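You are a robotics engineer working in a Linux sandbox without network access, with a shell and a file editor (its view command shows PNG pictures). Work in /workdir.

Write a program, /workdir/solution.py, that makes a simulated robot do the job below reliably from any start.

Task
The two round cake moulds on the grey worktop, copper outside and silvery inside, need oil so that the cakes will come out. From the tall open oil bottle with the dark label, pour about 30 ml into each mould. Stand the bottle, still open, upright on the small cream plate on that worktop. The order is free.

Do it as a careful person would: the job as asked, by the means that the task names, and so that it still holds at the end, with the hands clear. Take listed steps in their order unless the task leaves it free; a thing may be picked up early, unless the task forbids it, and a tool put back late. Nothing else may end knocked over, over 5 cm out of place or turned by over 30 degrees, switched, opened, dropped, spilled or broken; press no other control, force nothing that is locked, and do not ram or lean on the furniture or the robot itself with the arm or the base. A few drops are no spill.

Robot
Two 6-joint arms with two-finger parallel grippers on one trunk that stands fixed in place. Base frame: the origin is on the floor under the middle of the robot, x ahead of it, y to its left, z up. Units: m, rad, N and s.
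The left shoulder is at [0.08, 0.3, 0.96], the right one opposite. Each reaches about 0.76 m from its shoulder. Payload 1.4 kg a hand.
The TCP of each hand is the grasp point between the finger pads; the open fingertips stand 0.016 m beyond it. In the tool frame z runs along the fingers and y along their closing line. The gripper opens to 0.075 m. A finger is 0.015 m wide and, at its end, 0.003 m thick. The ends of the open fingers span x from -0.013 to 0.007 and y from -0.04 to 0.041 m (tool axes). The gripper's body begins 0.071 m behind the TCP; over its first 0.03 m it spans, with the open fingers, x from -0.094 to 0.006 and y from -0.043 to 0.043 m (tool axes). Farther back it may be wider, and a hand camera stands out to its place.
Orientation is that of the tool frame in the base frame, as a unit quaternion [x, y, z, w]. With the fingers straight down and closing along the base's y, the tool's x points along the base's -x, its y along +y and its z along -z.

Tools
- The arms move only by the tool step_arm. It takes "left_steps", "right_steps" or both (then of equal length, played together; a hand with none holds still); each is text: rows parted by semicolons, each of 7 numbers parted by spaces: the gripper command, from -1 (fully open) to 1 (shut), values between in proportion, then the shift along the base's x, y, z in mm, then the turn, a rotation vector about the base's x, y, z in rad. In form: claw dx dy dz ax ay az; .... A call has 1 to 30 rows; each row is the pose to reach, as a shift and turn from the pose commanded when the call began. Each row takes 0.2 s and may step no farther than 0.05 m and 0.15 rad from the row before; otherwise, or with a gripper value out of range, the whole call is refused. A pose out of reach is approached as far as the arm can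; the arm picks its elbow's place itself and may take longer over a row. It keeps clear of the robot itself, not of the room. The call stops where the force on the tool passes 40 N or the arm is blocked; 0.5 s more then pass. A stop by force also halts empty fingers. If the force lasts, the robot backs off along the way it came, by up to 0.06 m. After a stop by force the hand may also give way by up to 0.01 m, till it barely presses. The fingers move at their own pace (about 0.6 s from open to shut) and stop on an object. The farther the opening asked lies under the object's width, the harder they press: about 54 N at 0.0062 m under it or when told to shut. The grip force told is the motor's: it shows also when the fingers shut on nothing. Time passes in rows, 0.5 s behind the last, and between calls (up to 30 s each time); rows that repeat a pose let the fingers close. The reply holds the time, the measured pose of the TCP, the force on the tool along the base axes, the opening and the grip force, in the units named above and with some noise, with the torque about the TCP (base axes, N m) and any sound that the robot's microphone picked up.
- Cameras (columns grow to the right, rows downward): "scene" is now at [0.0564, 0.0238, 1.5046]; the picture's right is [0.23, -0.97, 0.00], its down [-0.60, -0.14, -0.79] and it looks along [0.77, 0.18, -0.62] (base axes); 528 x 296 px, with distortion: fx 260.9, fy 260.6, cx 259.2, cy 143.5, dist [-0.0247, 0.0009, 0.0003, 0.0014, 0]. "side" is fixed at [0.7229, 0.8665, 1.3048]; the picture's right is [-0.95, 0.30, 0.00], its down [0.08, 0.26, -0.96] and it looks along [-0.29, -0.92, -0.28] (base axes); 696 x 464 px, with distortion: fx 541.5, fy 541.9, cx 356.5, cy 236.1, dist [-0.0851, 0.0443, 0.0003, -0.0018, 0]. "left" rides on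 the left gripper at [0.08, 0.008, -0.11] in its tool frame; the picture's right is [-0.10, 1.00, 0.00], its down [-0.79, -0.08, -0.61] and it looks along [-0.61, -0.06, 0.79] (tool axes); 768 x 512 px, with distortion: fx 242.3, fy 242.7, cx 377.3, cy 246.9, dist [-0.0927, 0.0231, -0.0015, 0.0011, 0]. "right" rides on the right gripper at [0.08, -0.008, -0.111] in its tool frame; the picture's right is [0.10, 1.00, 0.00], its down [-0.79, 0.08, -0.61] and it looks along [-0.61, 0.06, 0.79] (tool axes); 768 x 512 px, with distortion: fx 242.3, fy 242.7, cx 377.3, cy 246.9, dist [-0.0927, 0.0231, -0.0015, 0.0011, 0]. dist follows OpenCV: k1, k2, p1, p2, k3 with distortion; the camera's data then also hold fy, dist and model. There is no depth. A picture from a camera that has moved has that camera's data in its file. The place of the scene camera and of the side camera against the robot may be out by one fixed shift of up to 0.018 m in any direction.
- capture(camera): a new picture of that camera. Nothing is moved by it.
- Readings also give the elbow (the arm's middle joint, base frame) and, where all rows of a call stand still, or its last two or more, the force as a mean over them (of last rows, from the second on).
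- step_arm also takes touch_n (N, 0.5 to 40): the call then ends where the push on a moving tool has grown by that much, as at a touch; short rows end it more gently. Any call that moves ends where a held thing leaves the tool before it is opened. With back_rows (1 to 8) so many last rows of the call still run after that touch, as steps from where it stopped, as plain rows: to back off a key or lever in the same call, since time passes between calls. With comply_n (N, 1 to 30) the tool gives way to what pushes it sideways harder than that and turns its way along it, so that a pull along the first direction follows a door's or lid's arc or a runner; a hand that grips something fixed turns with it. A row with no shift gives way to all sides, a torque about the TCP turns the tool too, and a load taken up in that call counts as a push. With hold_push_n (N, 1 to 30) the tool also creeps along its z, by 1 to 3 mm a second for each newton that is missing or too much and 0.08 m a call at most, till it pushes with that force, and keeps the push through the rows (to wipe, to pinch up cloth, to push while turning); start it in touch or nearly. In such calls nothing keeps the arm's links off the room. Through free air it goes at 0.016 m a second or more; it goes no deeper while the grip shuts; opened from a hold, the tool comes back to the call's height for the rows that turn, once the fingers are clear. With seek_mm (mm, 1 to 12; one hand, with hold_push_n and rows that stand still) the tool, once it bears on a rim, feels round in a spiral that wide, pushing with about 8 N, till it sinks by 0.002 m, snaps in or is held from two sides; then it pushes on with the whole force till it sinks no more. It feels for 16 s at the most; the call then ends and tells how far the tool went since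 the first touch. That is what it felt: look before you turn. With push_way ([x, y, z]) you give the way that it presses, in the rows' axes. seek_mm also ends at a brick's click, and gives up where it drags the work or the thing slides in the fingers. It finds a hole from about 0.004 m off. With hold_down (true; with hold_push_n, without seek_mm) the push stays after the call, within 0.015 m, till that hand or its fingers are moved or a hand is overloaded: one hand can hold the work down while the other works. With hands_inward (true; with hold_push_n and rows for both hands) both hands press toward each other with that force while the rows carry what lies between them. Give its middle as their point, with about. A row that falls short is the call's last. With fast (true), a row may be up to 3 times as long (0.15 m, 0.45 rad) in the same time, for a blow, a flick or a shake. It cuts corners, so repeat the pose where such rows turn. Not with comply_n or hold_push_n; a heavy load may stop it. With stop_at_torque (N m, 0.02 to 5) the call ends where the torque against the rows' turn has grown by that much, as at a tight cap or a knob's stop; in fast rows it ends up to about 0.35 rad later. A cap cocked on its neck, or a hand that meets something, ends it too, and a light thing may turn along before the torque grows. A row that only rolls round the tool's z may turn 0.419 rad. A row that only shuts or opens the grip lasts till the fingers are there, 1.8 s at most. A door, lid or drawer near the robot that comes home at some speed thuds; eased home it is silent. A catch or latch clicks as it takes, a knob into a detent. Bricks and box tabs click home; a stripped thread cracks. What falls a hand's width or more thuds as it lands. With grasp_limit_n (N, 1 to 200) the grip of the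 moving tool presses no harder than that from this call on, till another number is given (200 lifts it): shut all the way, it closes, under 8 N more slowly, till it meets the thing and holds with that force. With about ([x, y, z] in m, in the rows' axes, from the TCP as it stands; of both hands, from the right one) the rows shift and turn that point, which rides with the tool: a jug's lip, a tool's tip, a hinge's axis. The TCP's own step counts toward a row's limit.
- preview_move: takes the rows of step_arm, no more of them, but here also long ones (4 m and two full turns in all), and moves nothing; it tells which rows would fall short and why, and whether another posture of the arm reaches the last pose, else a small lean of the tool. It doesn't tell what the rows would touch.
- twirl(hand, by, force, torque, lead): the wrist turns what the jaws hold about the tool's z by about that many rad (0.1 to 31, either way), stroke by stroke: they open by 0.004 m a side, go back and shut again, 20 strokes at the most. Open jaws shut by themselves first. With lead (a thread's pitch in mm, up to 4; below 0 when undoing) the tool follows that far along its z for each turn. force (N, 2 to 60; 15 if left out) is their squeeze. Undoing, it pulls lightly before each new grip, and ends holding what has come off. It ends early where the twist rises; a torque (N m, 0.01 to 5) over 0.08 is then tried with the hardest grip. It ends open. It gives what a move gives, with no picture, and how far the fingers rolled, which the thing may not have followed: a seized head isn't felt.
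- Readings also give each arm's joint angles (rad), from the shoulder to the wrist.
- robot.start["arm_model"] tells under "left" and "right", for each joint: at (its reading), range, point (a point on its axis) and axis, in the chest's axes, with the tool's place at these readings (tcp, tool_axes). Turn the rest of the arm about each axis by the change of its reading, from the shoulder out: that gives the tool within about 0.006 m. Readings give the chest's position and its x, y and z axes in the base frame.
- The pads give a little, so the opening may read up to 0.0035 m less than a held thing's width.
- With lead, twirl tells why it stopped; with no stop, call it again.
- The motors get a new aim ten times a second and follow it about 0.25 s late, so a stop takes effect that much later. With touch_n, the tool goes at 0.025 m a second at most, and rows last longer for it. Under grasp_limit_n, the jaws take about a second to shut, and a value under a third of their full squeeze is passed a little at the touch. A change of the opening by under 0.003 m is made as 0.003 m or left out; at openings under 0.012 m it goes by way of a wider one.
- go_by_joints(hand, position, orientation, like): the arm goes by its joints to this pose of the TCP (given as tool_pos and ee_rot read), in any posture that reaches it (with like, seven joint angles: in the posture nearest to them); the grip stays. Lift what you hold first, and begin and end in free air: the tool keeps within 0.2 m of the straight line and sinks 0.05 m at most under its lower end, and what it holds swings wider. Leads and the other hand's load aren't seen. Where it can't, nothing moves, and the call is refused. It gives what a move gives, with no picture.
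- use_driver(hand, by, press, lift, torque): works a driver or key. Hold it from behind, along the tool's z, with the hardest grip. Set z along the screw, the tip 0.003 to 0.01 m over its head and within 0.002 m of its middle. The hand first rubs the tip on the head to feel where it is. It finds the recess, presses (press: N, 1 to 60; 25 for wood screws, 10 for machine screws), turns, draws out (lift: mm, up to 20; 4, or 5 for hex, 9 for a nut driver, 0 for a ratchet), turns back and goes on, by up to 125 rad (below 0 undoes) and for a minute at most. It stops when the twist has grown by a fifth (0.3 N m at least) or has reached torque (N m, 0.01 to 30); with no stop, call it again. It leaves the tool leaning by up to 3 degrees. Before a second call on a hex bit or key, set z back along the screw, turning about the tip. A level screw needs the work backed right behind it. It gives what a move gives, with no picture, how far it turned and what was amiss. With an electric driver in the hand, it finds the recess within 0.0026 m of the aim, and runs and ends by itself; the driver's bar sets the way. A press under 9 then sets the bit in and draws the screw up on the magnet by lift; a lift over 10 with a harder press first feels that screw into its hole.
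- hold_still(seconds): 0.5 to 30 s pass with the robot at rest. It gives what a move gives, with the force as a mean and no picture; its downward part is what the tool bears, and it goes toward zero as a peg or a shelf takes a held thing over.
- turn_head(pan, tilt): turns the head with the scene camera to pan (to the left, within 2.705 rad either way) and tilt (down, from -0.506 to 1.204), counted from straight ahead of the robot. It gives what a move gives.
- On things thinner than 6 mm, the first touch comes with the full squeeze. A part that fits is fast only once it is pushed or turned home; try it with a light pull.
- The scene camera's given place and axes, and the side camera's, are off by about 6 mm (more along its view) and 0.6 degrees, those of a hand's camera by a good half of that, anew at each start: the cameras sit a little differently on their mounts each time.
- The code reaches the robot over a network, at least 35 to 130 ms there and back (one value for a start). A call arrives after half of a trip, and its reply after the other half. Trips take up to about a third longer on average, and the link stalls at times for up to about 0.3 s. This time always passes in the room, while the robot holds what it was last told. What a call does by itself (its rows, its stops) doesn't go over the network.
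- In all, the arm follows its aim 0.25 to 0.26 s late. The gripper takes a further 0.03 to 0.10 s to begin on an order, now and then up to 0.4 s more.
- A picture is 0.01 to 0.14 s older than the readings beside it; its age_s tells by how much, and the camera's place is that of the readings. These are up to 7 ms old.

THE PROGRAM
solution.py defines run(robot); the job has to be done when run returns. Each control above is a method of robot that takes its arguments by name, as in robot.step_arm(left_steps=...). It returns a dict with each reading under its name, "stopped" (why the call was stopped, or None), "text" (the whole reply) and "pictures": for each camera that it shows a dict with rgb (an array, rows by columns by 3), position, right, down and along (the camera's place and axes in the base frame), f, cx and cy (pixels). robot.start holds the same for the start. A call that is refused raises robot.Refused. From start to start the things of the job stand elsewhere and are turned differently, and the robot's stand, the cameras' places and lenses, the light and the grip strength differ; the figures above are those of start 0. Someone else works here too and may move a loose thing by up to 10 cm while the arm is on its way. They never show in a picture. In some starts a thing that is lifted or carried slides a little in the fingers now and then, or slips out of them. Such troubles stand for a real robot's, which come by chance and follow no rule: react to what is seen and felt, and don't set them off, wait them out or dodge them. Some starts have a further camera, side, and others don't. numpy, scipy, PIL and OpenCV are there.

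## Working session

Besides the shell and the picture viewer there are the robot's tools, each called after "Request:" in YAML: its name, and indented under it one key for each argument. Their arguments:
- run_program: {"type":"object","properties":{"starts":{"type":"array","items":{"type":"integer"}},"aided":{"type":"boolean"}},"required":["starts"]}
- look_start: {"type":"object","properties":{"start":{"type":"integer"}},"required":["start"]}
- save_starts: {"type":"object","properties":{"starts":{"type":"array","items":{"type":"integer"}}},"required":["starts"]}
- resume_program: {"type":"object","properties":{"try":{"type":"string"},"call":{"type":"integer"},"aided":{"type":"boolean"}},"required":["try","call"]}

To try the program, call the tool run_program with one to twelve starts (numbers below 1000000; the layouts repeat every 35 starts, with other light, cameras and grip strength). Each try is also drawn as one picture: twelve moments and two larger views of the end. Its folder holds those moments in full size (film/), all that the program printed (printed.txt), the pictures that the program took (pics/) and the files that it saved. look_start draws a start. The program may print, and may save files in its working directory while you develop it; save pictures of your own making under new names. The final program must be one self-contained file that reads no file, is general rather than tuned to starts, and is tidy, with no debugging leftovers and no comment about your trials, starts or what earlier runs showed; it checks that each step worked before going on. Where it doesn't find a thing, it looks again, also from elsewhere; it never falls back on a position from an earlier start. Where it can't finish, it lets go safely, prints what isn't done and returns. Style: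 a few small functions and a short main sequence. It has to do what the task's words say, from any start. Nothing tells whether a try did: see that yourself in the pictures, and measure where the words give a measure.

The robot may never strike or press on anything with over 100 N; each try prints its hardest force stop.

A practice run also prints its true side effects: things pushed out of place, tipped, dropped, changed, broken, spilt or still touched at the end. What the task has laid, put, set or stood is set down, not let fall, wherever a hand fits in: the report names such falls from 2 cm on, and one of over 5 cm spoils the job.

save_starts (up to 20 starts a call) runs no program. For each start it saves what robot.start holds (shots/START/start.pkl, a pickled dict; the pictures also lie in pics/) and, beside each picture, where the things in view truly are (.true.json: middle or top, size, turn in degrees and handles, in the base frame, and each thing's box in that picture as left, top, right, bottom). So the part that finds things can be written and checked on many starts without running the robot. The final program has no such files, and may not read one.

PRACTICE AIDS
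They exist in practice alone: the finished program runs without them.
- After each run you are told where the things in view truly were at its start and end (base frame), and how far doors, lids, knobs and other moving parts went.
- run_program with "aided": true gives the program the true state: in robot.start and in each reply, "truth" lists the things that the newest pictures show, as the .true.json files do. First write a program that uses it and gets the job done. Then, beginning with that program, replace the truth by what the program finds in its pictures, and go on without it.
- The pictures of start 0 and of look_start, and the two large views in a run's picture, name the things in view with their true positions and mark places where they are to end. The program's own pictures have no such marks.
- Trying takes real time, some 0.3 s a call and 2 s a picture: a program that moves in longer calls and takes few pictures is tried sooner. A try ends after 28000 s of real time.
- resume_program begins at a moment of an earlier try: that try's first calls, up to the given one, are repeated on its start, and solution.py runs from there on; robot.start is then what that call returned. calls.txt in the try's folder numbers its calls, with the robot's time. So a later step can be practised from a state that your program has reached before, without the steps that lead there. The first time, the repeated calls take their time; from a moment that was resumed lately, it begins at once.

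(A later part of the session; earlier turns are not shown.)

Request:
run_program:
  starts: [10,14,25,8,16,29]
  aided: true

```text
start 10: the program ran to its end; ended at 96 s after 73 calls; force stops 0; side effects: oil bottle is still touched; picture: runs/006_start10/film.png
truly, at the start (base frame, m): oil bottle middle [0.577, -0.032, 1.059], turned 81.0 degrees; copper cake mould middle [0.595, 0.284, 0.931], turned -5.0 degrees; copper cake mould middle [0.57, 0.1, 0.931], turned -90.0 degrees; dessert plate middle [0.561, -0.19, 0.901], turned 83.0 degrees; cutlery drawer middle [0.656, 0.292, 0.753], slid to 0.0 (shut 0.0, open 0.359); lid middle [0.5, -0.02, 0.898], turned -90.0 degrees; utensil drawer middle [0.656, -0.111, 0.753], slid to 0.0 (shut 0.0, open 0.359); lamp button middle [0.765, 0.275, 0.908], slid to -0.0 (shut 0.0, open 0.004); oven temperature dial middle [0.479, 0.65, 0.764], turned to 0.0 degrees (shut 0.0, open 260.0); tea towel middle [0.696, -0.307, 1.126], its own corners [[0.659, -0.353, 0.891], [0.601, -0.353, 0.951], [0.693, -0.303, 1.495], [0.661, -0.241, 1.111]], 8% lying open; battery table lamp middle [0.809, 0.275, 1.036], turned -90.0 degrees
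truly, at the end (base frame, m): oil bottle middle [0.533, -0.084, 1.165], turned 62.0 degrees; copper cake mould middle [0.595, 0.284, 0.931], turned -5.0 degrees; copper cake mould middle [0.57, 0.1, 0.931], turned -90.0 degrees; dessert plate middle [0.561, -0.19, 0.901], turned 83.0 degrees; lid middle [0.5, -0.02, 0.898], turned -90.0 degrees; tea towel middle [0.696, -0.307, 1.126], its own corners [[0.659, -0.353, 0.891], [0.601, -0.353, 0.951], [0.693, -0.303, 1.495], [0.661, -0.241, 1.111]], 8% lying open; kitchen roll middle [0.75, 0.035, 1.002], turned -90.0 degrees; oven temperature dial middle [0.479, 0.65, 0.764], turned to 0.0 degrees (shut 0.0, open 260.0); bottle stopper middle [0.825, -0.05, 0.909], turned -90.0 degrees; mug middle [0.856, -0.173, 0.942], turned -70.0 degrees; utensil drawer middle [0.656, -0.111, 0.753], slid to 0.0 (shut 0.0, open 0.359); dark tray middle [0.88, -0.14, 0.898], turned -90.0 degrees; tall glass middle [0.93, 0.025, 0.955], turned -90.0 degrees; tall glass middle [0.9, 0.1, 0.955], turned -90.0 degrees
truly, parts that move: cutlery drawer slides from 0 (shut) to 359 (open) mm: 0 at the start, 0 to 0 on the way, 0 at the end; utensil drawer slides from 0 (shut) to 359 (open) mm: 0 at the start, 0 to 0 on the way, 0 at the end; lamp button slides from 0 (shut) to 4 (open) mm: -0 at the start, -0 to -0 on the way, -0 at the end; oven temperature dial turns from 0 (shut) to 260 (open) degrees: 0 at the start, 0 to 0 on the way, 0 at the end
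423  0.364]
roll t 64.0 tilt 81.42 [ 0.668  0.389  0.     1.925 -0.735  2.466 -1.415]
right 6 t 66.1 err [ 4.382  1.442 -7.   ] [-0.079  0.007 -0.26 ]  F [-1.4, -2.5, -8.9] op 0.0598
right 5 t 67.7 err [ 4.382  1.342 -6.7  ] [-0.158 -0.019 -0.327]  F [0.7, 0.1, -7.0] op 0.0598
  pic 16 right g1 50 0 [([0.54, -0.069, 1.143], 50, [1.005, 1.282])]
turn [-0.693 -0.367  0.119]
right 3 t 69.2 err [ 4.082  4.842 -2.8  ] [-0.08  -0.389  0.153]  F [2.3, 3.0, -4.6] op 0.0598
right 5 t 70.9 err [ 4.282  4.142 -2.9  ] [-0.008 -0.42   0.071]  F [1.5, 3.0, -5.6] op 0.0598
  pic 17 right g1 35 0 [([0.537, -0.072, 1.155], 35, [0.994, 1.317])]
turn [-0.835 -0.226  0.277]
right 3 t 72.6 err [4.882 5.542 1.2  ] [ 0.268 -0.904  0.157]  F [6.9, 6.3, -2.1] op 0.0598
right 5 t 74.2 err [4.682 5.642 0.6  ] [ 0.178 -0.827  0.061]  F [3.1, 4.5, -3.6] op 0.0598
  pic 18 right g1 20 0 [([0.535, -0.081, 1.164], 20, [0.992, 1.337])]
turn [-0.859 -0.214  0.096]
right 12 t 77.5 err [ 1.064 -2.474  3.02 ] [ 0.467 -0.368 -0.017]  F [-4.1, -3.5, -5.5] op 0.0593
  pic 19 right pre [([0.537, -0.079, 1.081], 86, [1.028, 1.133])]
turn [-0.718 -0.444  0.053]
roll t 79.2 tilt 89.72 [ 0.663  0.382  0.     1.922 -0.731  2.456 -1.564]
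  pic 20 right 90 [([0.537, -0.078, 1.081], 91, [1.04, 1.123])]
turn [-0.65  -0.516  0.273]
roll t 83.3 tilt 94.28 [ 0.663  0.382  0.     1.922 -0.731  2.456 -1.644]
TILT 94.82649926767556
  pic 21 right pour 95 [([0.537, -0.078, 1.081], 95, [1.027, 1.136])]
turn [-0.709 -0.471  0.209]
roll t 85.3 tilt 82.61 [ 0.665  0.382  0.     1.922 -0.733  2.459 -1.44 ]
right 6 t 87.2 err [ 4.082 -0.358 -3.2  ] [ 0.069 -0.492 -0.399]  F [4.7, 4.1, -5.1] op 0.0587
right 5 t 88.8 err [ 3.882  0.142 -3.2  ] [-0.105 -0.4   -0.428]  F [0.0, -0.5, -7.2] op 0.0587
  pic 22 right g2 50 0 [([0.537, -0.072, 1.146], 50, [1.008, 1.283])]
turn [-0.607 -0.28   0.003]
right 3 t 90.3 err [ 3.182  4.742 -2.6  ] [ 0.141 -0.41  -0.28 ]  F [0.3, 0.7, -8.1] op 0.0587
right 5 t 92.0 err [ 3.182  4.642 -2.4  ] [ 0.141 -0.41  -0.28 ]  F [0.2, -0.2, -7.4] op 0.0587
  pic 23 right g2 35 0 [([0.533, -0.073, 1.154], 35, [0.994, 1.314])]
turn [-0.897 -0.297  0.244]
right 3 t 93.6 err [4.482 5.042 3.   ] [ 0.509 -1.27  -0.007]  F [-1.3, -1.0, -6.9] op 0.0587
right 5 t 95.2 err [4.782 4.242 2.9  ] [ 0.586 -1.18   0.049]  F [3.9, 2.7, -4.8] op 0.0587
  pic 24 right g2 20 0 [([0.533, -0.083, 1.165], 19, [0.992, 1.337])]
turn [-0.807 -0.136 -0.03 ]
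  pic 25 scene end [([0.533, -0.084, 1.165], 19, [0.992, 1.337])]

start 14: the program ran to its end; ended at 93 s after 74 calls; force stops 0; side effects: oil bottle is still touched; picture: runs/006_start14/film.png
truly, at the start (base frame, m): oil bottle middle [0.589, -0.005, 1.059], turned -2.0 degrees; copper cake mould middle [0.59, 0.33, 0.931], turned -90.0 degrees; copper cake mould middle [0.57, 0.15, 0.931], turned -90.0 degrees; dessert plate middle [0.552, -0.163, 0.901], turned 92.0 degrees; lid middle [0.5, 0.03, 0.898], turned -90.0 degrees; cutlery drawer middle [0.656, 0.342, 0.753], slid to 0.0 (shut 0.0, open 0.359); lamp button middle [0.765, 0.325, 0.908], slid to -0.0 (shut 0.0, open 0.004); utensil drawer middle [0.656, -0.061, 0.753], slid to 0.0 (shut 0.0, open 0.359); tea towel middle [0.696, -0.257, 1.126], its own corners [[0.659, -0.303, 0.891], [0.601, -0.303, 0.951], [0.693, -0.253, 1.495], [0.661, -0.191, 1.111]], 8% lying open; oven temperature dial middle [0.479, 0.7, 0.764], turned to 0.0 degrees (shut 0.0, open 260.0); battery table lamp middle [0.809, 0.325, 1.036], turned -90.0 degrees; kitchen roll middle [0.75, 0.085, 1.002], turned -90.0 degrees
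truly, at the end (base frame, m): oil bottle middle [0.541, -0.039, 1.154], turned -23.0 degrees; copper cake mould middle [0.59, 0.33, 0.931], turned -90.0 degrees; copper cake mould middle [0.57, 0.15, 0.931], turned -90.0 degrees; dessert plate middle [0.552, -0.163, 0.901], turned 92.0 degrees; lid middle [0.5, 0.03, 0.898], turned -90.0 degrees; tea towel middle [0.696, -0.257, 1.126], its own corners [[0.659, -0.303, 0.891], [0.601, -0.303, 0.951], [0.693, -0.253, 1.495], [0.661, -0.191, 1.111]], 8% lying open; kitchen roll middle [0.75, 0.085, 1.002], turned -90.0 degrees; bottle stopper middle [0.825, 0.0, 0.909], turned -90.0 degrees; mug middle [0.856, -0.123, 0.942], turned -70.0 degrees; oven temperature dial middle [0.479, 0.7, 0.764], turned to 0.0 degrees (shut 0.0, open 260.0); utensil drawer middle [0.656, -0.061, 0.753], slid to 0.0 (shut 0.0, open 0.359); dark tray middle [0.88, -0.09, 0.898], turned -90.0 degrees; tall glass middle [0.93, 0.075, 0.955], turned -90.0 degrees; tall glass middle [0.9, 0.15, 0.955], turned -90.0 degrees
truly, parts that move: cutlery drawer slides from 0 (shut) to 359 (open) mm: 0 at the start, 0 to 0 on the way, 0 at the end; lamp button slides from 0 (shut) to 4 (open) mm: -0 at the start, -0 to -0 on the way, -0 at the end; utensil drawer slides from 0 (shut) to 359 (open) mm: 0 at the start, 0 to 0 on the way, 0 at the end; oven temperature dial turns from 0 (shut) to 260 (open) degrees: 0 at the start, 0 to 0 on the way, 0 at the end
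7 -0.08 ]
roll t 62.8 tilt 82.89 [ 0.754  0.483  0.     1.759 -0.663  2.55  -1.438]
right 6 t 64.7 err [ 4.282  0.442 -7.   ] [ 0.062  0.066 -0.221]  F [4.5, 3.7, -7.0] op 0.0595
right 5 t 66.3 err [ 3.682  1.142 -6.8  ] [ 0.168  0.017 -0.113]  F [0.5, 0.4, -7.4] op 0.0595
  pic 16 right g1 50 0 [([0.545, -0.031, 1.134], 50, [0.997, 1.272])]
turn [ 1.417 -0.405  0.005]
right 3 t 67.7 err [ 2.882  4.742 -4.2  ] [ 0.278 -0.131 -0.028]  F [1.4, 1.6, -8.1] op 0.0595
right 5 t 69.3 err [ 2.982  4.542 -4.5  ] [ 0.188 -0.018  0.022]  F [1.8, 0.7, -6.8] op 0.0595
  pic 17 right g1 35 0 [([0.541, -0.031, 1.143], 35, [0.982, 1.303])]
turn [ 1.337 -0.299  0.28 ]
right 3 t 70.6 err [ 4.182  4.542 -0.   ] [ 0.303 -0.736  0.069]  F [3.8, 4.1, -4.7] op 0.0595
right 5 t 72.2 err [ 4.182  4.542 -0.   ] [ 0.303 -0.736  0.069]  F [3.3, 4.5, -4.3] op 0.0595
  pic 18 right g1 20 0 [([0.541, -0.039, 1.152], 20, [0.98, 1.324])]
turn [ 1.309 -0.144  0.22 ]
right 12 t 75.5 err [-0.114 -2.919  3.283] [ 0.81  -0.094  0.007]  F [-7.6, -7.1, -4.7] op 0.0595
  pic 19 right pre [([0.542, -0.045, 1.087], 85, [1.035, 1.139])]
turn [ 1.526 -0.422 -0.028]
roll t 77.1 tilt 91.42 [ 0.752  0.48   0.     1.751 -0.667  2.55  -1.599]
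  pic 20 right 90 [([0.542, -0.044, 1.089], 90, [1.051, 1.128])]
turn [ 1.411 -0.614 -0.226]
roll t 81.0 tilt 96.50 [ 0.752  0.48   0.     1.751 -0.661  2.55  -1.688]
TILT 95.00581625593942
  pic 21 right pour 95 [([0.542, -0.044, 1.09], 95, [1.037, 1.143])]
turn [ 1.448 -0.6   -0.243]
roll t 82.9 tilt 85.18 [ 0.752  0.482  0.     1.745 -0.665  2.55  -1.492]
right 6 t 84.7 err [ 3.482  1.542 -6.   ] [-0.038 -0.044 -0.423]  F [-4.1, -5.7, -8.5] op 0.0595
right 5 t 86.3 err [ 3.682  1.942 -4.7  ] [ 0.242 -0.184 -0.283]  F [-0.7, -0.4, -7.3] op 0.0595
  pic 22 right g2 50 0 [([0.545, -0.03, 1.137], 50, [0.999, 1.275])]
turn [ 1.385 -0.39   0.115]
right 3 t 87.7 err [ 3.082  6.342 -3.1  ] [ 0.061 -0.173  0.11 ]  F [1.2, 3.0, -6.6] op 0.0595
right 5 t 89.3 err [ 3.382  5.942 -3.1  ] [ 0.133 -0.205  0.029]  F [2.5, 2.7, -5.5] op 0.0595
  pic 23 right g2 35 0 [([0.542, -0.03, 1.144], 35, [0.984, 1.304])]
turn [ 1.334 -0.207  0.331]
right 3 t 90.6 err [4.482 4.842 2.2  ] [ 0.513 -0.867 -0.102]  F [4.2, 5.0, -3.3] op 0.0595
right 5 t 92.2 err [4.382 4.742 2.1  ] [ 0.513 -0.867 -0.102]  F [3.6, 3.5, -3.6] op 0.0595
  pic 24 right g2 20 0 [([0.541, -0.039, 1.154], 20, [0.982, 1.327])]
turn [ 1.29  -0.228  0.206]
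  pic 25 scene end [([0.541, -0.039, 1.154], 20, [0.982, 1.327])]

start 25: the program ran to its end; ended at 88 s after 72 calls; force stops 0; side effects: oil bottle is still touched; picture: runs/006_start25/film.png
truly, at the start (base frame, m): oil bottle middle [0.583, -0.208, 1.059], turned 178.0 degrees; copper cake mould middle [0.59, 0.13, 0.931], turned -90.0 degrees; copper cake mould middle [0.57, -0.05, 0.931], turned -90.0 degrees; dessert plate middle [0.545, -0.368, 0.901], turned 160.0 degrees; lid middle [0.5, -0.17, 0.898], turned -90.0 degrees; hob four zone key middle [0.504, 0.49, 0.896], slid to -0.0 (shut 0.0, open 0.002); oven temperature dial middle [0.479, 0.5, 0.764], turned to 0.0 degrees (shut 0.0, open 260.0); hob three zone key middle [0.504, 0.53, 0.896], slid to -0.0 (shut 0.0, open 0.002); hob two zone key middle [0.504, 0.57, 0.896], slid to -0.0 (shut 0.0, open 0.002); utensil drawer middle [0.656, -0.261, 0.753], slid to 0.0 (shut 0.0, open 0.359); hob one zone key middle [0.504, 0.61, 0.896], slid to -0.0 (shut 0.0, open 0.002); cutlery drawer middle [0.656, 0.142, 0.753], slid to 0.0 (shut 0.0, open 0.359); lamp button middle [0.765, 0.125, 0.908], slid to -0.0 (shut 0.0, open 0.004); tea towel middle [0.696, -0.457, 1.126], its own corners [[0.659, -0.503, 0.891], [0.601, -0.503, 0.951], [0.693, -0.453, 1.495], [0.661, -0.391, 1.111]], 8% lying open; kitchen roll middle [0.75, -0.115, 1.002], turned -90.0 degrees; bottle stopper middle [0.825, -0.2, 0.909], turned -90.0 degrees
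truly, at the end (base frame, m): oil bottle middle [0.549, -0.24, 1.16], turned 164.0 degrees; copper cake mould middle [0.59, 0.13, 0.931], turned -90.0 degrees; copper cake mould middle [0.57, -0.05, 0.931], turned -90.0 degrees; dessert plate middle [0.545, -0.368, 0.901], turned 160.0 degrees; lid middle [0.5, -0.17, 0.898], turned -90.0 degrees; tea towel middle [0.696, -0.457, 1.126], its own corners [[0.659, -0.503, 0.891], [0.601, -0.503, 0.951], [0.693, -0.453, 1.495], [0.661, -0.391, 1.111]], 8% lying open; hob four zone key middle [0.504, 0.49, 0.896], slid to -0.0 (shut 0.0, open 0.002); hob three zone key middle [0.504, 0.53, 0.896], slid to -0.0 (shut 0.0, open 0.002); kitchen roll middle [0.75, -0.115, 1.002], turned -90.0 degrees; hob two zone key middle [0.504, 0.57, 0.896], slid to -0.0 (shut 0.0, open 0.002); hob one zone key middle [0.504, 0.61, 0.896], slid to -0.0 (shut 0.0, open 0.002); oven temperature dial middle [0.479, 0.5, 0.764], turned to 0.0 degrees (shut 0.0, open 260.0); bottle stopper middle [0.825, -0.2, 0.909], turned -90.0 degrees; mug middle [0.856, -0.323, 0.942], turned -70.0 degrees; utensil drawer middle [0.656, -0.261, 0.753], slid to 0.0 (shut 0.0, open 0.359); dark tray middle [0.88, -0.29, 0.898], turned -90.0 degrees
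truly, parts that move: hob four zone key slides from 0 (shut) to 2 (open) mm: -0 at the start, -0 to -0 on the way, -0 at the end; oven temperature dial turns from 0 (shut) to 260 (open) degrees: 0 at the start, 0 to 0 on the way, 0 at the end; hob three zone key slides from 0 (shut) to 2 (open) mm: -0 at the start, -0 to -0 on the way, -0 at the end; hob two zone key slides from 0 (shut) to 2 (open) mm: -0 at the start, -0 to -0 on the way, -0 at the end; utensil drawer slides from 0 (shut) to 359 (open) mm: 0 at the start, 0 to 0 on the way, 0 at the end; hob one zone key slides from 0 (shut) to 2 (open) mm: -0 at the start, -0 to -0 on the way, -0 at the end; cutlery drawer slides from 0 (shut) to 359 (open) mm: 0 at the start, 0 to 0 on the way, 0 at the end; lamp button slides from 0 (shut) to 4 (open) mm: -0 at the start, -0 to -0 on the way, -0 at the end

right 6 t 60.4 err [ 4.482  0.842 -5.   ] [-0.093 -0.096 -0.021]  F [-2.6, -1.5, -8.9] op 0.061
right 5 t 62.0 err [ 4.482  0.642 -4.7  ] [ 0.013 -0.147  0.088]  F [0.0, -0.7, -7.7] op 0.061
  pic 16 right g1 50 0 [([0.551, -0.227, 1.145], 50, [1.009, 1.28])]
turn [ 1.23  -0.644  0.845]
right 3 t 63.2 err [ 5.482  2.242 -5.6  ] [-0.442 -0.016 -0.116]  F [1.8, 0.3, -7.7] op 0.061
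right 5 t 64.8 err [ 5.582  2.142 -5.3  ] [-0.375 -0.151  0.005]  F [0.8, 0.7, -7.1] op 0.061
  pic 17 right g1 35 0 [([0.55, -0.231, 1.151], 35, [0.993, 1.309])]
turn [ 1.163 -0.447  1.049]
right 3 t 66.2 err [ 6.382  2.742 -4.9  ] [-0.28  -0.33   0.014]  F [-1.7, 1.1, -8.5] op 0.061
right 5 t 67.7 err [ 6.382  2.642 -4.6  ] [-0.28  -0.33   0.014]  F [0.5, 0.5, -7.2] op 0.061
  pic 18 right g1 20 0 [([0.549, -0.24, 1.157], 20, [0.986, 1.328])]
turn [ 1.089 -0.496  0.862]
right 12 t 70.9 err [ 3.294 -0.536  6.88 ] [ 0.6   -0.838  0.236]  F [-2.2, -2.4, -3.5] op 0.061
right 1 t 71.6 err [ 1.594 -0.936  4.38 ] [ 0.372 -0.806  0.008]  F [3.7, 1.5, -4.0] op 0.061
  pic 19 right pre [([0.546, -0.235, 1.091], 85, [1.042, 1.139])]
turn [ 1.272 -0.771  0.751]
roll t 73.1 tilt 91.77 [ 0.323  0.131  0.     2.232 -0.798  2.131 -1.606]
  pic 20 right 90 [([0.546, -0.235, 1.09], 91, [1.053, 1.127])]
turn [ 1.2   -0.419  0.945]
roll t 77.0 tilt 96.41 [ 0.323  0.131  0.     2.238 -0.798  2.131 -1.682]
TILT 95.14078873276542
  pic 21 right pour 95 [([0.545, -0.235, 1.088], 95, [1.038, 1.138])]
turn [ 1.215 -0.42   0.904]
roll t 78.9 tilt 85.15 [ 0.325  0.131  0.     2.238 -0.798  2.135 -1.487]
right 6 t 80.7 err [ 4.582 -0.458 -3.6  ] [-0.213 -0.494 -0.236]  F [-0.5, 0.4, -9.1] op 0.061
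right 5 t 82.2 err [ 4.382  0.342 -3.8  ] [-0.198 -0.349 -0.306]  F [0.2, -0.8, -7.7] op 0.061
  pic 22 right g2 50 0 [([0.551, -0.227, 1.146], 50, [1.01, 1.281])]
turn [ 1.232 -0.514  0.898]
right 3 t 83.6 err [ 5.282  2.042 -3.9  ] [-0.314 -0.206  0.024]  F [1.4, 1.7, -6.4] op 0.061
right 5 t 85.2 err [ 5.282  1.942 -3.8  ] [-0.314 -0.206  0.024]  F [1.1, 1.2, -7.1] op 0.061
  pic 23 right g2 35 0 [([0.55, -0.231, 1.153], 35, [0.995, 1.311])]
turn [ 1.468 -0.555  0.708]
right 3 t 86.5 err [ 6.482  2.742 -2.7  ] [-0.132 -0.53   0.03 ]  F [-2.0, -1.1, -9.3] op 0.061
right 5 t 88.1 err [ 6.482  2.242 -2.4  ] [-0.14  -0.56  -0.128]  F [0.7, 0.8, -7.0] op 0.061
  pic 24 right g2 20 0 [([0.549, -0.24, 1.16], 20, [0.989, 1.33])]
turn [ 1.125 -0.48   0.849]
  pic 25 scene end [([0.549, -0.24, 1.16], 20, [0.989, 1.33])]

start 8: the program ran to its end; ended at 95 s after 75 calls; force stops 0; side effects: spilled 24 ml or g; dessert plate was pushed out of place; oil bottle is still touched; something was spilt; picture: runs/006_start8/film.png
truly, at the start (base frame, m): oil bottle middle [0.758, -0.189, 1.059], turned -42.0 degrees; copper cake mould middle [0.64, 0.18, 0.931], turned -90.0 degrees; copper cake mould middle [0.62, 0.0, 0.931], turned -90.0 degrees; dessert plate middle [0.6, -0.273, 0.901], turned -5.0 degrees; lid middle [0.55, -0.12, 0.898], turned -90.0 degrees; hob four zone key middle [0.554, 0.54, 0.896], slid to -0.0 (shut 0.0, open 0.002); oven temperature dial middle [0.529, 0.55, 0.764], turned to 0.0 degrees (shut 0.0, open 260.0); hob three zone key middle [0.554, 0.58, 0.896], slid to -0.0 (shut 0.0, open 0.002); utensil drawer middle [0.706, -0.211, 0.753], slid to 0.0 (shut 0.0, open 0.359); cutlery drawer middle [0.706, 0.192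, 0.753], slid to 0.0 (shut 0.0, open 0.359); hob two zone key middle [0.554, 0.62, 0.896], slid to -0.0 (shut 0.0, open 0.002); hob one zone key middle [0.554, 0.66, 0.896], slid to -0.0 (shut 0.0, open 0.002); tea towel middle [0.746, -0.407, 1.126], its own corners [[0.709, -0.453, 0.891], [0.651, -0.453, 0.951], [0.743, -0.403, 1.495], [0.711, -0.341, 1.111]], 8% lying open
truly, at the end (base frame, m): oil bottle middle [0.588, -0.213, 1.077], turned -56.0 degrees; copper cake mould middle [0.64, 0.18, 0.931], turned -90.0 degrees; copper cake mould middle [0.62, 0.0, 0.931], turned -90.0 degrees; dessert plate middle [0.555, -0.312, 0.901], turned 31.0 degrees; lid middle [0.55, -0.12, 0.898], turned -90.0 degrees; tea towel middle [0.746, -0.407, 1.126], its own corners [[0.709, -0.453, 0.891], [0.651, -0.453, 0.951], [0.743, -0.403, 1.495], [0.711, -0.341, 1.111]], 8% lying open; kitchen roll middle [0.8, -0.065, 1.002], turned -90.0 degrees; hob four zone key middle [0.554, 0.54, 0.896], slid to -0.0 (shut 0.0, open 0.002); hob three zone key middle [0.554, 0.58, 0.896], slid to -0.0 (shut 0.0, open 0.002); hob two zone key middle [0.554, 0.62, 0.896], slid to -0.0 (shut 0.0, open 0.002); bottle stopper middle [0.875, -0.15, 0.909], turned -90.0 degrees; oven temperature dial middle [0.529, 0.55, 0.764], turned to 0.0 degrees (shut 0.0, open 260.0); mug middle [0.906, -0.273, 0.942], turned -70.0 degrees; hob one zone key middle [0.554, 0.66, 0.896], slid to -0.0 (shut 0.0, open 0.002); utensil drawer middle [0.706, -0.211, 0.753], slid to 0.0 (shut 0.0, open 0.359); dark tray middle [0.93, -0.24, 0.898], turned -90.0 degrees
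truly, parts that move: hob four zone key slides from 0 (shut) to 2 (open) mm: -0 at the start, -0 to -0 on the way, -0 at the end; oven temperature dial turns from 0 (shut) to 260 (open) degrees: 0 at the start, 0 to 0 on the way, 0 at the end; hob three zone key slides from 0 (shut) to 2 (open) mm: -0 at the start, -0 to -0 on the way, -0 at the end; utensil drawer slides from 0 (shut) to 359 (open) mm: 0 at the start, 0 to 0 on the way, 0 at the end; cutlery drawer slides from 0 (shut) to 359 (open) mm: 0 at the start, 0 to 0 on the way, 0 at the end; hob two zone key slides from 0 (shut) to 2 (open) mm: -0 at the start, -0 to -0 on the way, -0 at the end; hob one zone key slides from 0 (shut) to 2 (open) mm: -0 at the start, -0 to -0 on the way, -0 at the end
5 t 66.9 err [ 6.582  1.642 -3.5  ] [ 2.192 -1.415  0.171]  F [0.0, 0.1, -7.9] op 0.0592
  pic 16 right g1 50 0 [([0.586, -0.234, 1.08], 47, [0.933, 1.227])]
turn [ 4.42   0.819 -0.538]
right 3 t 68.3 err [ 6.382  5.642 -3.2  ] [ 1.486 -0.922  0.118]  F [0.8, 1.4, -6.9] op 0.0592
right 5 t 69.9 err [ 6.382  5.642 -2.8  ] [ 1.493 -0.868  0.271]  F [0.6, 0.5, -6.6] op 0.0592
  pic 17 right g1 35 0 [([0.586, -0.218, 1.075], 33, [0.909, 1.241])]
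turn [ 4.569  0.952 -0.55 ]
right 3 t 71.3 err [7.282 3.542 2.4  ] [ 0.588 -1.409  0.088]  F [4.1, 2.6, -4.4] op 0.0592
right 5 t 73.0 err [7.282 3.542 2.2  ] [ 0.588 -1.409  0.088]  F [3.9, 2.4, -5.2] op 0.0592
  pic 18 right g1 20 0 [([0.589, -0.212, 1.077], 19, [0.903, 1.251])]
turn [ 4.496  1.059 -0.732]
right 12 t 76.2 err [ 1.563 -0.959  8.2  ] [ 3.198 -2.043  0.191]  F [-1.6, -0.8, -5.8] op 0.0592
right 1 t 77.0 err [1.263 0.341 9.5  ] [ 1.004 -1.527  0.107]  F [-4.0, -1.9, -4.0] op 0.0592
right 1 t 77.8 err [-0.037  0.141  3.3  ] [ 0.557 -0.846  0.046]  F [0.8, -0.2, -1.2] op 0.0592
  pic 19 right pre [([0.582, -0.264, 1.081], 85, [1.021, 1.14])]
turn [ 4.607  0.794 -0.474]
roll t 79.4 tilt 94.38 [ 0.386  0.353  0.     1.95  -0.778  2.161 -1.674]
  pic 20 right 90 [([0.581, -0.264, 1.087], 89, [1.041, 1.132])]
turn [ 4.614  0.695 -0.466]
roll t 83.4 tilt 99.79 [ 0.384  0.353  0.     1.951 -0.78   2.159 -1.77 ]
TILT 95.46152801305452
  pic 21 right pour 95 [([0.581, -0.264, 1.095], 95, [1.037, 1.152])]
turn [ 4.599  0.667 -0.446]
roll t 85.4 tilt 88.51 [ 0.386  0.353  0.     1.953 -0.782  2.162 -1.571]
right 6 t 87.3 err [ 6.482  0.842 -3.3  ] [ 2.018 -1.44  -0.137]  F [-0.1, -0.3, -10.3] op 0.0592
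right 5 t 88.9 err [ 6.482  1.142 -3.5  ] [ 1.989 -1.365 -0.181]  F [0.2, -0.7, -7.7] op 0.0592
  pic 22 right g2 50 0 [([0.586, -0.234, 1.08], 47, [0.934, 1.227])]
turn [ 4.438  0.758 -0.486]
right 3 t 90.2 err [ 5.682  4.742 -1.6  ] [ 1.404 -1.252  0.36 ]  F [1.0, 0.6, -8.4] op 0.0592
right 5 t 91.8 err [ 5.782  4.742 -1.6  ] [ 1.404 -1.252  0.36 ]  F [-0.7, 0.6, -7.8] op 0.0592
  pic 23 right g2 35 0 [([0.586, -0.22, 1.076], 33, [0.911, 1.242])]
turn [ 4.512  0.865 -0.55 ]
right 3 t 93.4 err [7.382 2.742 2.3  ] [ 0.441 -1.779 -0.086]  F [1.5, 1.6, -7.3] op 0.0592
right 5 t 95.1 err [6.882 2.642 2.5  ] [ 0.694 -1.624 -0.05 ]  F [1.7, 0.8, -6.5] op 0.0592
  pic 24 right g2 20 0 [([0.588, -0.213, 1.077], 18, [0.903, 1.251])]
turn [ 4.483  0.965 -0.78 ]
  pic 25 scene end [([0.588, -0.213, 1.077], 18, [0.903, 1.251])]

start 16: the program crashed; ended at 48 s after 38 calls; force stops 0; side effects: oil bottle tipped; oil bottle is still touched; picture: runs/006_start16/film.png
truly, at the start (base frame, m): oil bottle middle [0.707, -0.197, 1.059], turned -95.0 degrees; copper cake mould middle [0.702, 0.134, 0.931], turned -178.0 degrees; copper cake mould middle [0.628, -0.043, 0.931], turned -179.0 degrees; dessert plate middle [0.655, -0.372, 0.901], turned 143.0 degrees; lid middle [0.6, -0.17, 0.898], turned -90.0 degrees; hob four zone key middle [0.604, 0.49, 0.896], slid to -0.0 (shut 0.0, open 0.002); oven temperature dial middle [0.579, 0.5, 0.764], turned to 0.0 degrees (shut 0.0, open 260.0); hob three zone key middle [0.604, 0.53, 0.896], slid to -0.0 (shut 0.0, open 0.002); hob two zone key middle [0.604, 0.57, 0.896], slid to -0.0 (shut 0.0, open 0.002); hob one zone key middle [0.604, 0.61, 0.896], slid to -0.0 (shut 0.0, open 0.002); utensil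 drawer middle [0.756, -0.261, 0.753], slid to 0.0 (shut 0.0, open 0.359); cutlery drawer middle [0.756, 0.142, 0.753], slid to 0.0 (shut 0.0, open 0.359)
truly, at the end (base frame, m): oil bottle middle [0.625, -0.224, 0.996], turned 173.0 degrees; copper cake mould middle [0.702, 0.134, 0.931], turned -178.0 degrees; copper cake mould middle [0.628, -0.043, 0.931], turned -179.0 degrees; dessert plate middle [0.655, -0.372, 0.901], turned 143.0 degrees; lid middle [0.6, -0.17, 0.898], turned -90.0 degrees; utensil drawer middle [0.756, -0.261, 0.753], slid to 0.0 (shut 0.0, open 0.359); kitchen roll middle [0.85, -0.115, 1.002], turned -90.0 degrees; tea towel middle [0.796, -0.457, 1.126], its own corners [[0.759, -0.503, 0.891], [0.701, -0.503, 0.951], [0.793, -0.453, 1.495], [0.761, -0.391, 1.111]], 8% lying open; bottle stopper middle [0.925, -0.2, 0.909], turned -90.0 degrees; mug middle [0.956, -0.323, 0.942], turned -70.0 degrees; hob four zone key middle [0.604, 0.49, 0.896], slid to -0.0 (shut 0.0, open 0.002); hob three zone key middle [0.604, 0.53, 0.896], slid to -0.0 (shut 0.0, open 0.002); hob two zone key middle [0.604, 0.57, 0.896], slid to -0.0 (shut 0.0, open 0.002); oven temperature dial middle [0.579, 0.5, 0.764], turned to 0.0 degrees (shut 0.0, open 260.0); dark tray middle [0.98, -0.29, 0.898], turned -90.0 degrees; hob one zone key middle [0.604, 0.61, 0.896], slid to -0.0 (shut 0.0, open 0.002)
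truly, parts that move: hob four zone key slides from 0 (shut) to 2 (open) mm: -0 at the start, -0 to -0 on the way, -0 at the end; oven temperature dial turns from 0 (shut) to 260 (open) degrees: 0 at the start, 0 to 0 on the way, 0 at the end; hob three zone key slides from 0 (shut) to 2 (open) mm: -0 at the start, -0 to -0 on the way, -0 at the end; hob two zone key slides from 0 (shut) to 2 (open) mm: -0 at the start, -0 to -0 on the way, -0 at the end; hob one zone key slides from 0 (shut) to 2 (open) mm: -0 at the start, -0 to -0 on the way, -0 at the end; utensil drawer slides from 0 (shut) to 359 (open) mm: 0 at the start, 0 to 0 on the way, 0 at the end; cutlery drawer slides from 0 (shut) to 359 (open) mm: 0 at the start, 0 to 0 on the way, 0 at the end; lamp button slides from 0 (shut) to 4 (open) mm: -0 at the start, -0 to -0 on the way, -0 at the end
7  10.555  0.949]  F [5.7, 1.1, -4.0] op 0.0594
  pic 7 right g0 0 0 [([0.614, -0.253, 1.085], 11, [0.912, 1.258])]
turn [-2.79   3.165  0.884]
right 7 t 36.0 err [  0.382   0.142 -73.5  ] [ 1.649  8.458 -5.913]  F [-5.3, -2.4, -7.6] op 0.0594
right 5 t 37.6 err [  0.082   0.542 -73.5  ] [ 1.574  8.487 -5.832]  F [-3.7, -1.5, -5.2] op 0.0594
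  pic 8 right g0 35 0 [([0.614, -0.225, 1.082], 37, [0.928, 1.237])]
turn [-3.061  3.248  0.836]
right 3 t 39.0 err [  2.882   0.642 -64.8  ] [ 2.511  5.156 -8.436]  F [1.1, 0.6, -0.1] op 0.0596
right 5 t 40.6 err [  2.782   0.442 -64.6  ] [ 2.47   5.021 -8.566]  F [0.7, -1.9, -3.0] op 0.0594
  pic 9 right g0 50 -5 [([0.615, -0.219, 1.081], 49, [0.942, 1.22])]
turn [-3.318  3.023  0.383]
right 2 t 41.8 err [  4.182   3.942 -84.4  ] [-0.386  6.816 -8.387]  F [0.1, -0.1, -9.1] op 0.0594
right 5 t 43.4 err [  4.282   3.842 -84.1  ] [-0.386  6.816 -8.387]  F [0.3, 0.6, -6.7] op 0.0594
  pic 10 right g0 50 5 [([0.62, -0.213, 1.058], 53, [0.931, 1.185])]
turn [-2.999  3.523  1.102]
right 1 t 44.4 err [  6.582   3.142 -70.5  ] [ 1.828  5.656 -8.176]  F [4.1, 1.3, -3.6] op 0.0594
right 5 t 46.0 err [  6.482   3.142 -70.5  ] [ 1.937  5.683 -8.273]  F [2.8, 0.2, -3.4] op 0.0594
  pic 11 right g0 50 0 [([0.621, -0.216, 1.074], 50, [0.938, 1.209])]
turn [-3.216  3.222  0.639]
right 7 t 48.2 err [  5.564  -0.839 -66.837] [  0.379  -1.071 -11.94 ]  F [-4.5, -1.5, -1.3] op 0.0594
Traceback (most recent call last):
  File "solution.py", line 266, in run
    A.go(m+[0,-0.015,0.205],bpose(yaw,np.radians(86)),off=along(0.338));A.settle(0.006);A.look('pre')
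                                                                        ~~~~~~~~^^^^^^^
  File "solution.py", line 67, in settle
    s.move(trim=s.trim+0.8*e)
    ~~~~~~^^^^^^^^^^^^^^^^^^^
  File "solution.py", line 61, in move
    s.send(P,**kw);e=s.error()
    ~~~~~~^^^^^^^^
  File "solution.py", line 44, in send
    s.r=s.robot.step_arm(**{s.hand+'_steps':rows},**kw)
        ~~~~~~~~~~~~~~~~^^^^^^^^^^^^^^^^^^^^^^^^^^^^^^^
Refused: row 1 steps farther than a row can; nothing moved

start 29: the program crashed; ended at 48 s after 38 calls; force stops 0; side effects: oil bottle tipped; oil bottle is still touched; picture: runs/006_start29/film.png
truly, at the start (base frame, m): oil bottle middle [0.71, -0.204, 1.059], turned 104.0 degrees; copper cake mould middle [0.59, 0.18, 0.931], turned -90.0 degrees; copper cake mould middle [0.57, 0.0, 0.931], turned -90.0 degrees; dessert plate middle [0.554, -0.325, 0.901], turned -8.0 degrees; lid middle [0.5, -0.12, 0.898], turned -90.0 degrees; hob four zone key middle [0.504, 0.54, 0.896], slid to -0.0 (shut 0.0, open 0.002); oven temperature dial middle [0.479, 0.55, 0.764], turned to 0.0 degrees (shut 0.0, open 260.0); utensil drawer middle [0.656, -0.211, 0.753], slid to 0.0 (shut 0.0, open 0.359); hob three zone key middle [0.504, 0.58, 0.896], slid to -0.0 (shut 0.0, open 0.002); cutlery drawer middle [0.656, 0.192, 0.753], slid to 0.0 (shut 0.0, open 0.359); hob two zone key middle [0.504, 0.62, 0.896], slid to -0.0 (shut 0.0, open 0.002); lamp button middle [0.765, 0.175, 0.908], slid to -0.0 (shut 0.0, open 0.004); tea towel middle [0.696, -0.407, 1.126], its own corners [[0.659, -0.453, 0.891], [0.601, -0.453, 0.951], [0.693, -0.403, 1.495], [0.661, -0.341, 1.111]], 8% lying open; kitchen roll middle [0.75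, -0.065, 1.002], turned -90.0 degrees; battery table lamp middle [0.809, 0.175, 1.036], turned -90.0 degrees
truly, at the end (base frame, m): oil bottle middle [0.564, -0.17, 0.994], turned 139.0 degrees; copper cake mould middle [0.59, 0.18, 0.931], turned -90.0 degrees; copper cake mould middle [0.57, 0.0, 0.931], turned -90.0 degrees; dessert plate middle [0.553, -0.326, 0.901], turned -6.0 degrees; lid middle [0.5, -0.12, 0.898], turned -90.0 degrees; kitchen roll middle [0.75, -0.065, 1.002], turned -90.0 degrees; utensil drawer middle [0.656, -0.211, 0.753], slid to 0.0 (shut 0.0, open 0.359); tea towel middle [0.696, -0.407, 1.126], its own corners [[0.659, -0.453, 0.891], [0.601, -0.453, 0.951], [0.693, -0.403, 1.495], [0.661, -0.341, 1.111]], 8% lying open; hob four zone key middle [0.504, 0.54, 0.896], slid to -0.0 (shut 0.0, open 0.002); hob three zone key middle [0.504, 0.58, 0.896], slid to -0.0 (shut 0.0, open 0.002); bottle stopper middle [0.825, -0.15, 0.909], turned -90.0 degrees; hob two zone key middle [0.504, 0.62, 0.896], slid to -0.0 (shut 0.0, open 0.002); mug middle [0.856, -0.273, 0.942], turned -70.0 degrees; oven temperature dial middle [0.479, 0.55, 0.764], turned to 0.0 degrees (shut 0.0, open 260.0); dark tray middle [0.88, -0.24, 0.898], turned -90.0 degrees; tall glass middle [0.93, -0.075, 0.955], turned -90.0 degrees
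truly, parts that move: hob four zone key slides from 0 (shut) to 2 (open) mm: -0 at the start, -0 to -0 on the way, -0 at the end; oven temperature dial turns from 0 (shut) to 260 (open) degrees: 0 at the start, 0 to 0 on the way, 0 at the end; utensil drawer slides from 0 (shut) to 359 (open) mm: 0 at the start, 0 to 0 on the way, 0 at the end; hob three zone key slides from 0 (shut) to 2 (open) mm: -0 at the start, -0 to -0 on the way, -0 at the end; cutlery drawer slides from 0 (shut) to 359 (open) mm: 0 at the start, 0 to 0 on the way, 0 at the end; hob two zone key slides from 0 (shut) to 2 (open) mm: -0 at the start, -0 to -0 on the way, -0 at the end; lamp button slides from 0 (shut) to 4 (open) mm: -0 at the start, -0 to -0 on the way, -0 at the end
1.082 11.416  1.188]  F [5.5, 0.7, -5.4] op 0.0589
  pic 7 right g0 0 0 [([0.544, -0.208, 1.077], 11, [0.905, 1.25])]
turn [-1.229  2.985 -1.086]
right 6 t 35.2 err [ -1.318   0.842 -80.2  ] [ 1.761  9.326 -5.343]  F [-6.9, -4.8, -7.0] op 0.0592
right 5 t 36.8 err [ -1.218   0.942 -80.   ] [ 1.851  9.212 -5.391]  F [-4.2, -2.9, -4.7] op 0.0589
  pic 8 right g0 35 0 [([0.546, -0.179, 1.076], 36, [0.915, 1.237])]
turn [-1.52   2.658 -0.927]
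right 3 t 38.3 err [  2.682   1.542 -72.7  ] [ 2.863  5.958 -7.924]  F [1.1, 0.3, -0.2] op 0.0592
right 5 t 39.9 err [  2.582   1.542 -72.4  ] [ 2.847  5.811 -7.859]  F [1.1, 0.0, -2.3] op 0.0589
  pic 9 right g0 50 -5 [([0.55, -0.167, 1.075], 49, [0.936, 1.214])]
turn [-1.568  1.678 -0.941]
right 2 t 41.0 err [  3.982   3.842 -90.1  ] [-0.032  7.811 -7.903]  F [-2.0, 0.1, -9.8] op 0.0589
right 5 t 42.6 err [  3.982   3.742 -89.9  ] [-0.084  7.683 -8.028]  F [0.4, 1.2, -8.0] op 0.0589
  pic 10 right g0 50 5 [([0.555, -0.163, 1.057], 53, [0.922, 1.191])]
turn [-1.718  2.705 -0.652]
right 2 t 43.8 err [  5.182   3.942 -79.7  ] [ 1.646  6.689 -7.626]  F [3.8, 1.2, -4.0] op 0.0589
right 5 t 45.4 err [  5.182   3.942 -79.6  ] [ 1.646  6.689 -7.626]  F [3.1, 0.8, -5.0] op 0.0589
  pic 11 right g0 50 0 [([0.555, -0.165, 1.068], 50, [0.929, 1.206])]
turn [-1.874  1.481 -0.661]
right 7 t 47.7 err [  5.878   0.863 -72.001] [  0.679  -0.647 -11.644]  F [2.4, 1.2, -4.5] op 0.0592
Traceback (most recent call last):
  File "solution.py", line 266, in run
    A.go(m+[0,-0.015,0.205],bpose(yaw,np.radians(86)),off=along(0.338));A.settle(0.006);A.look('pre')
                                                                        ~~~~~~~~^^^^^^^
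  File "solution.py", line 67, in settle
    s.move(trim=s.trim+0.8*e)
    ~~~~~~^^^^^^^^^^^^^^^^^^^
  File "solution.py", line 61, in move
    s.send(P,**kw);e=s.error()
    ~~~~~~^^^^^^^^
  File "solution.py", line 44, in send
    s.r=s.robot.step_arm(**{s.hand+'_steps':rows},**kw)
        ~~~~~~~~~~~~~~~~^^^^^^^^^^^^^^^^^^^^^^^^^^^^^^^
Refused: row 1 steps farther than a row can; nothing moved
```

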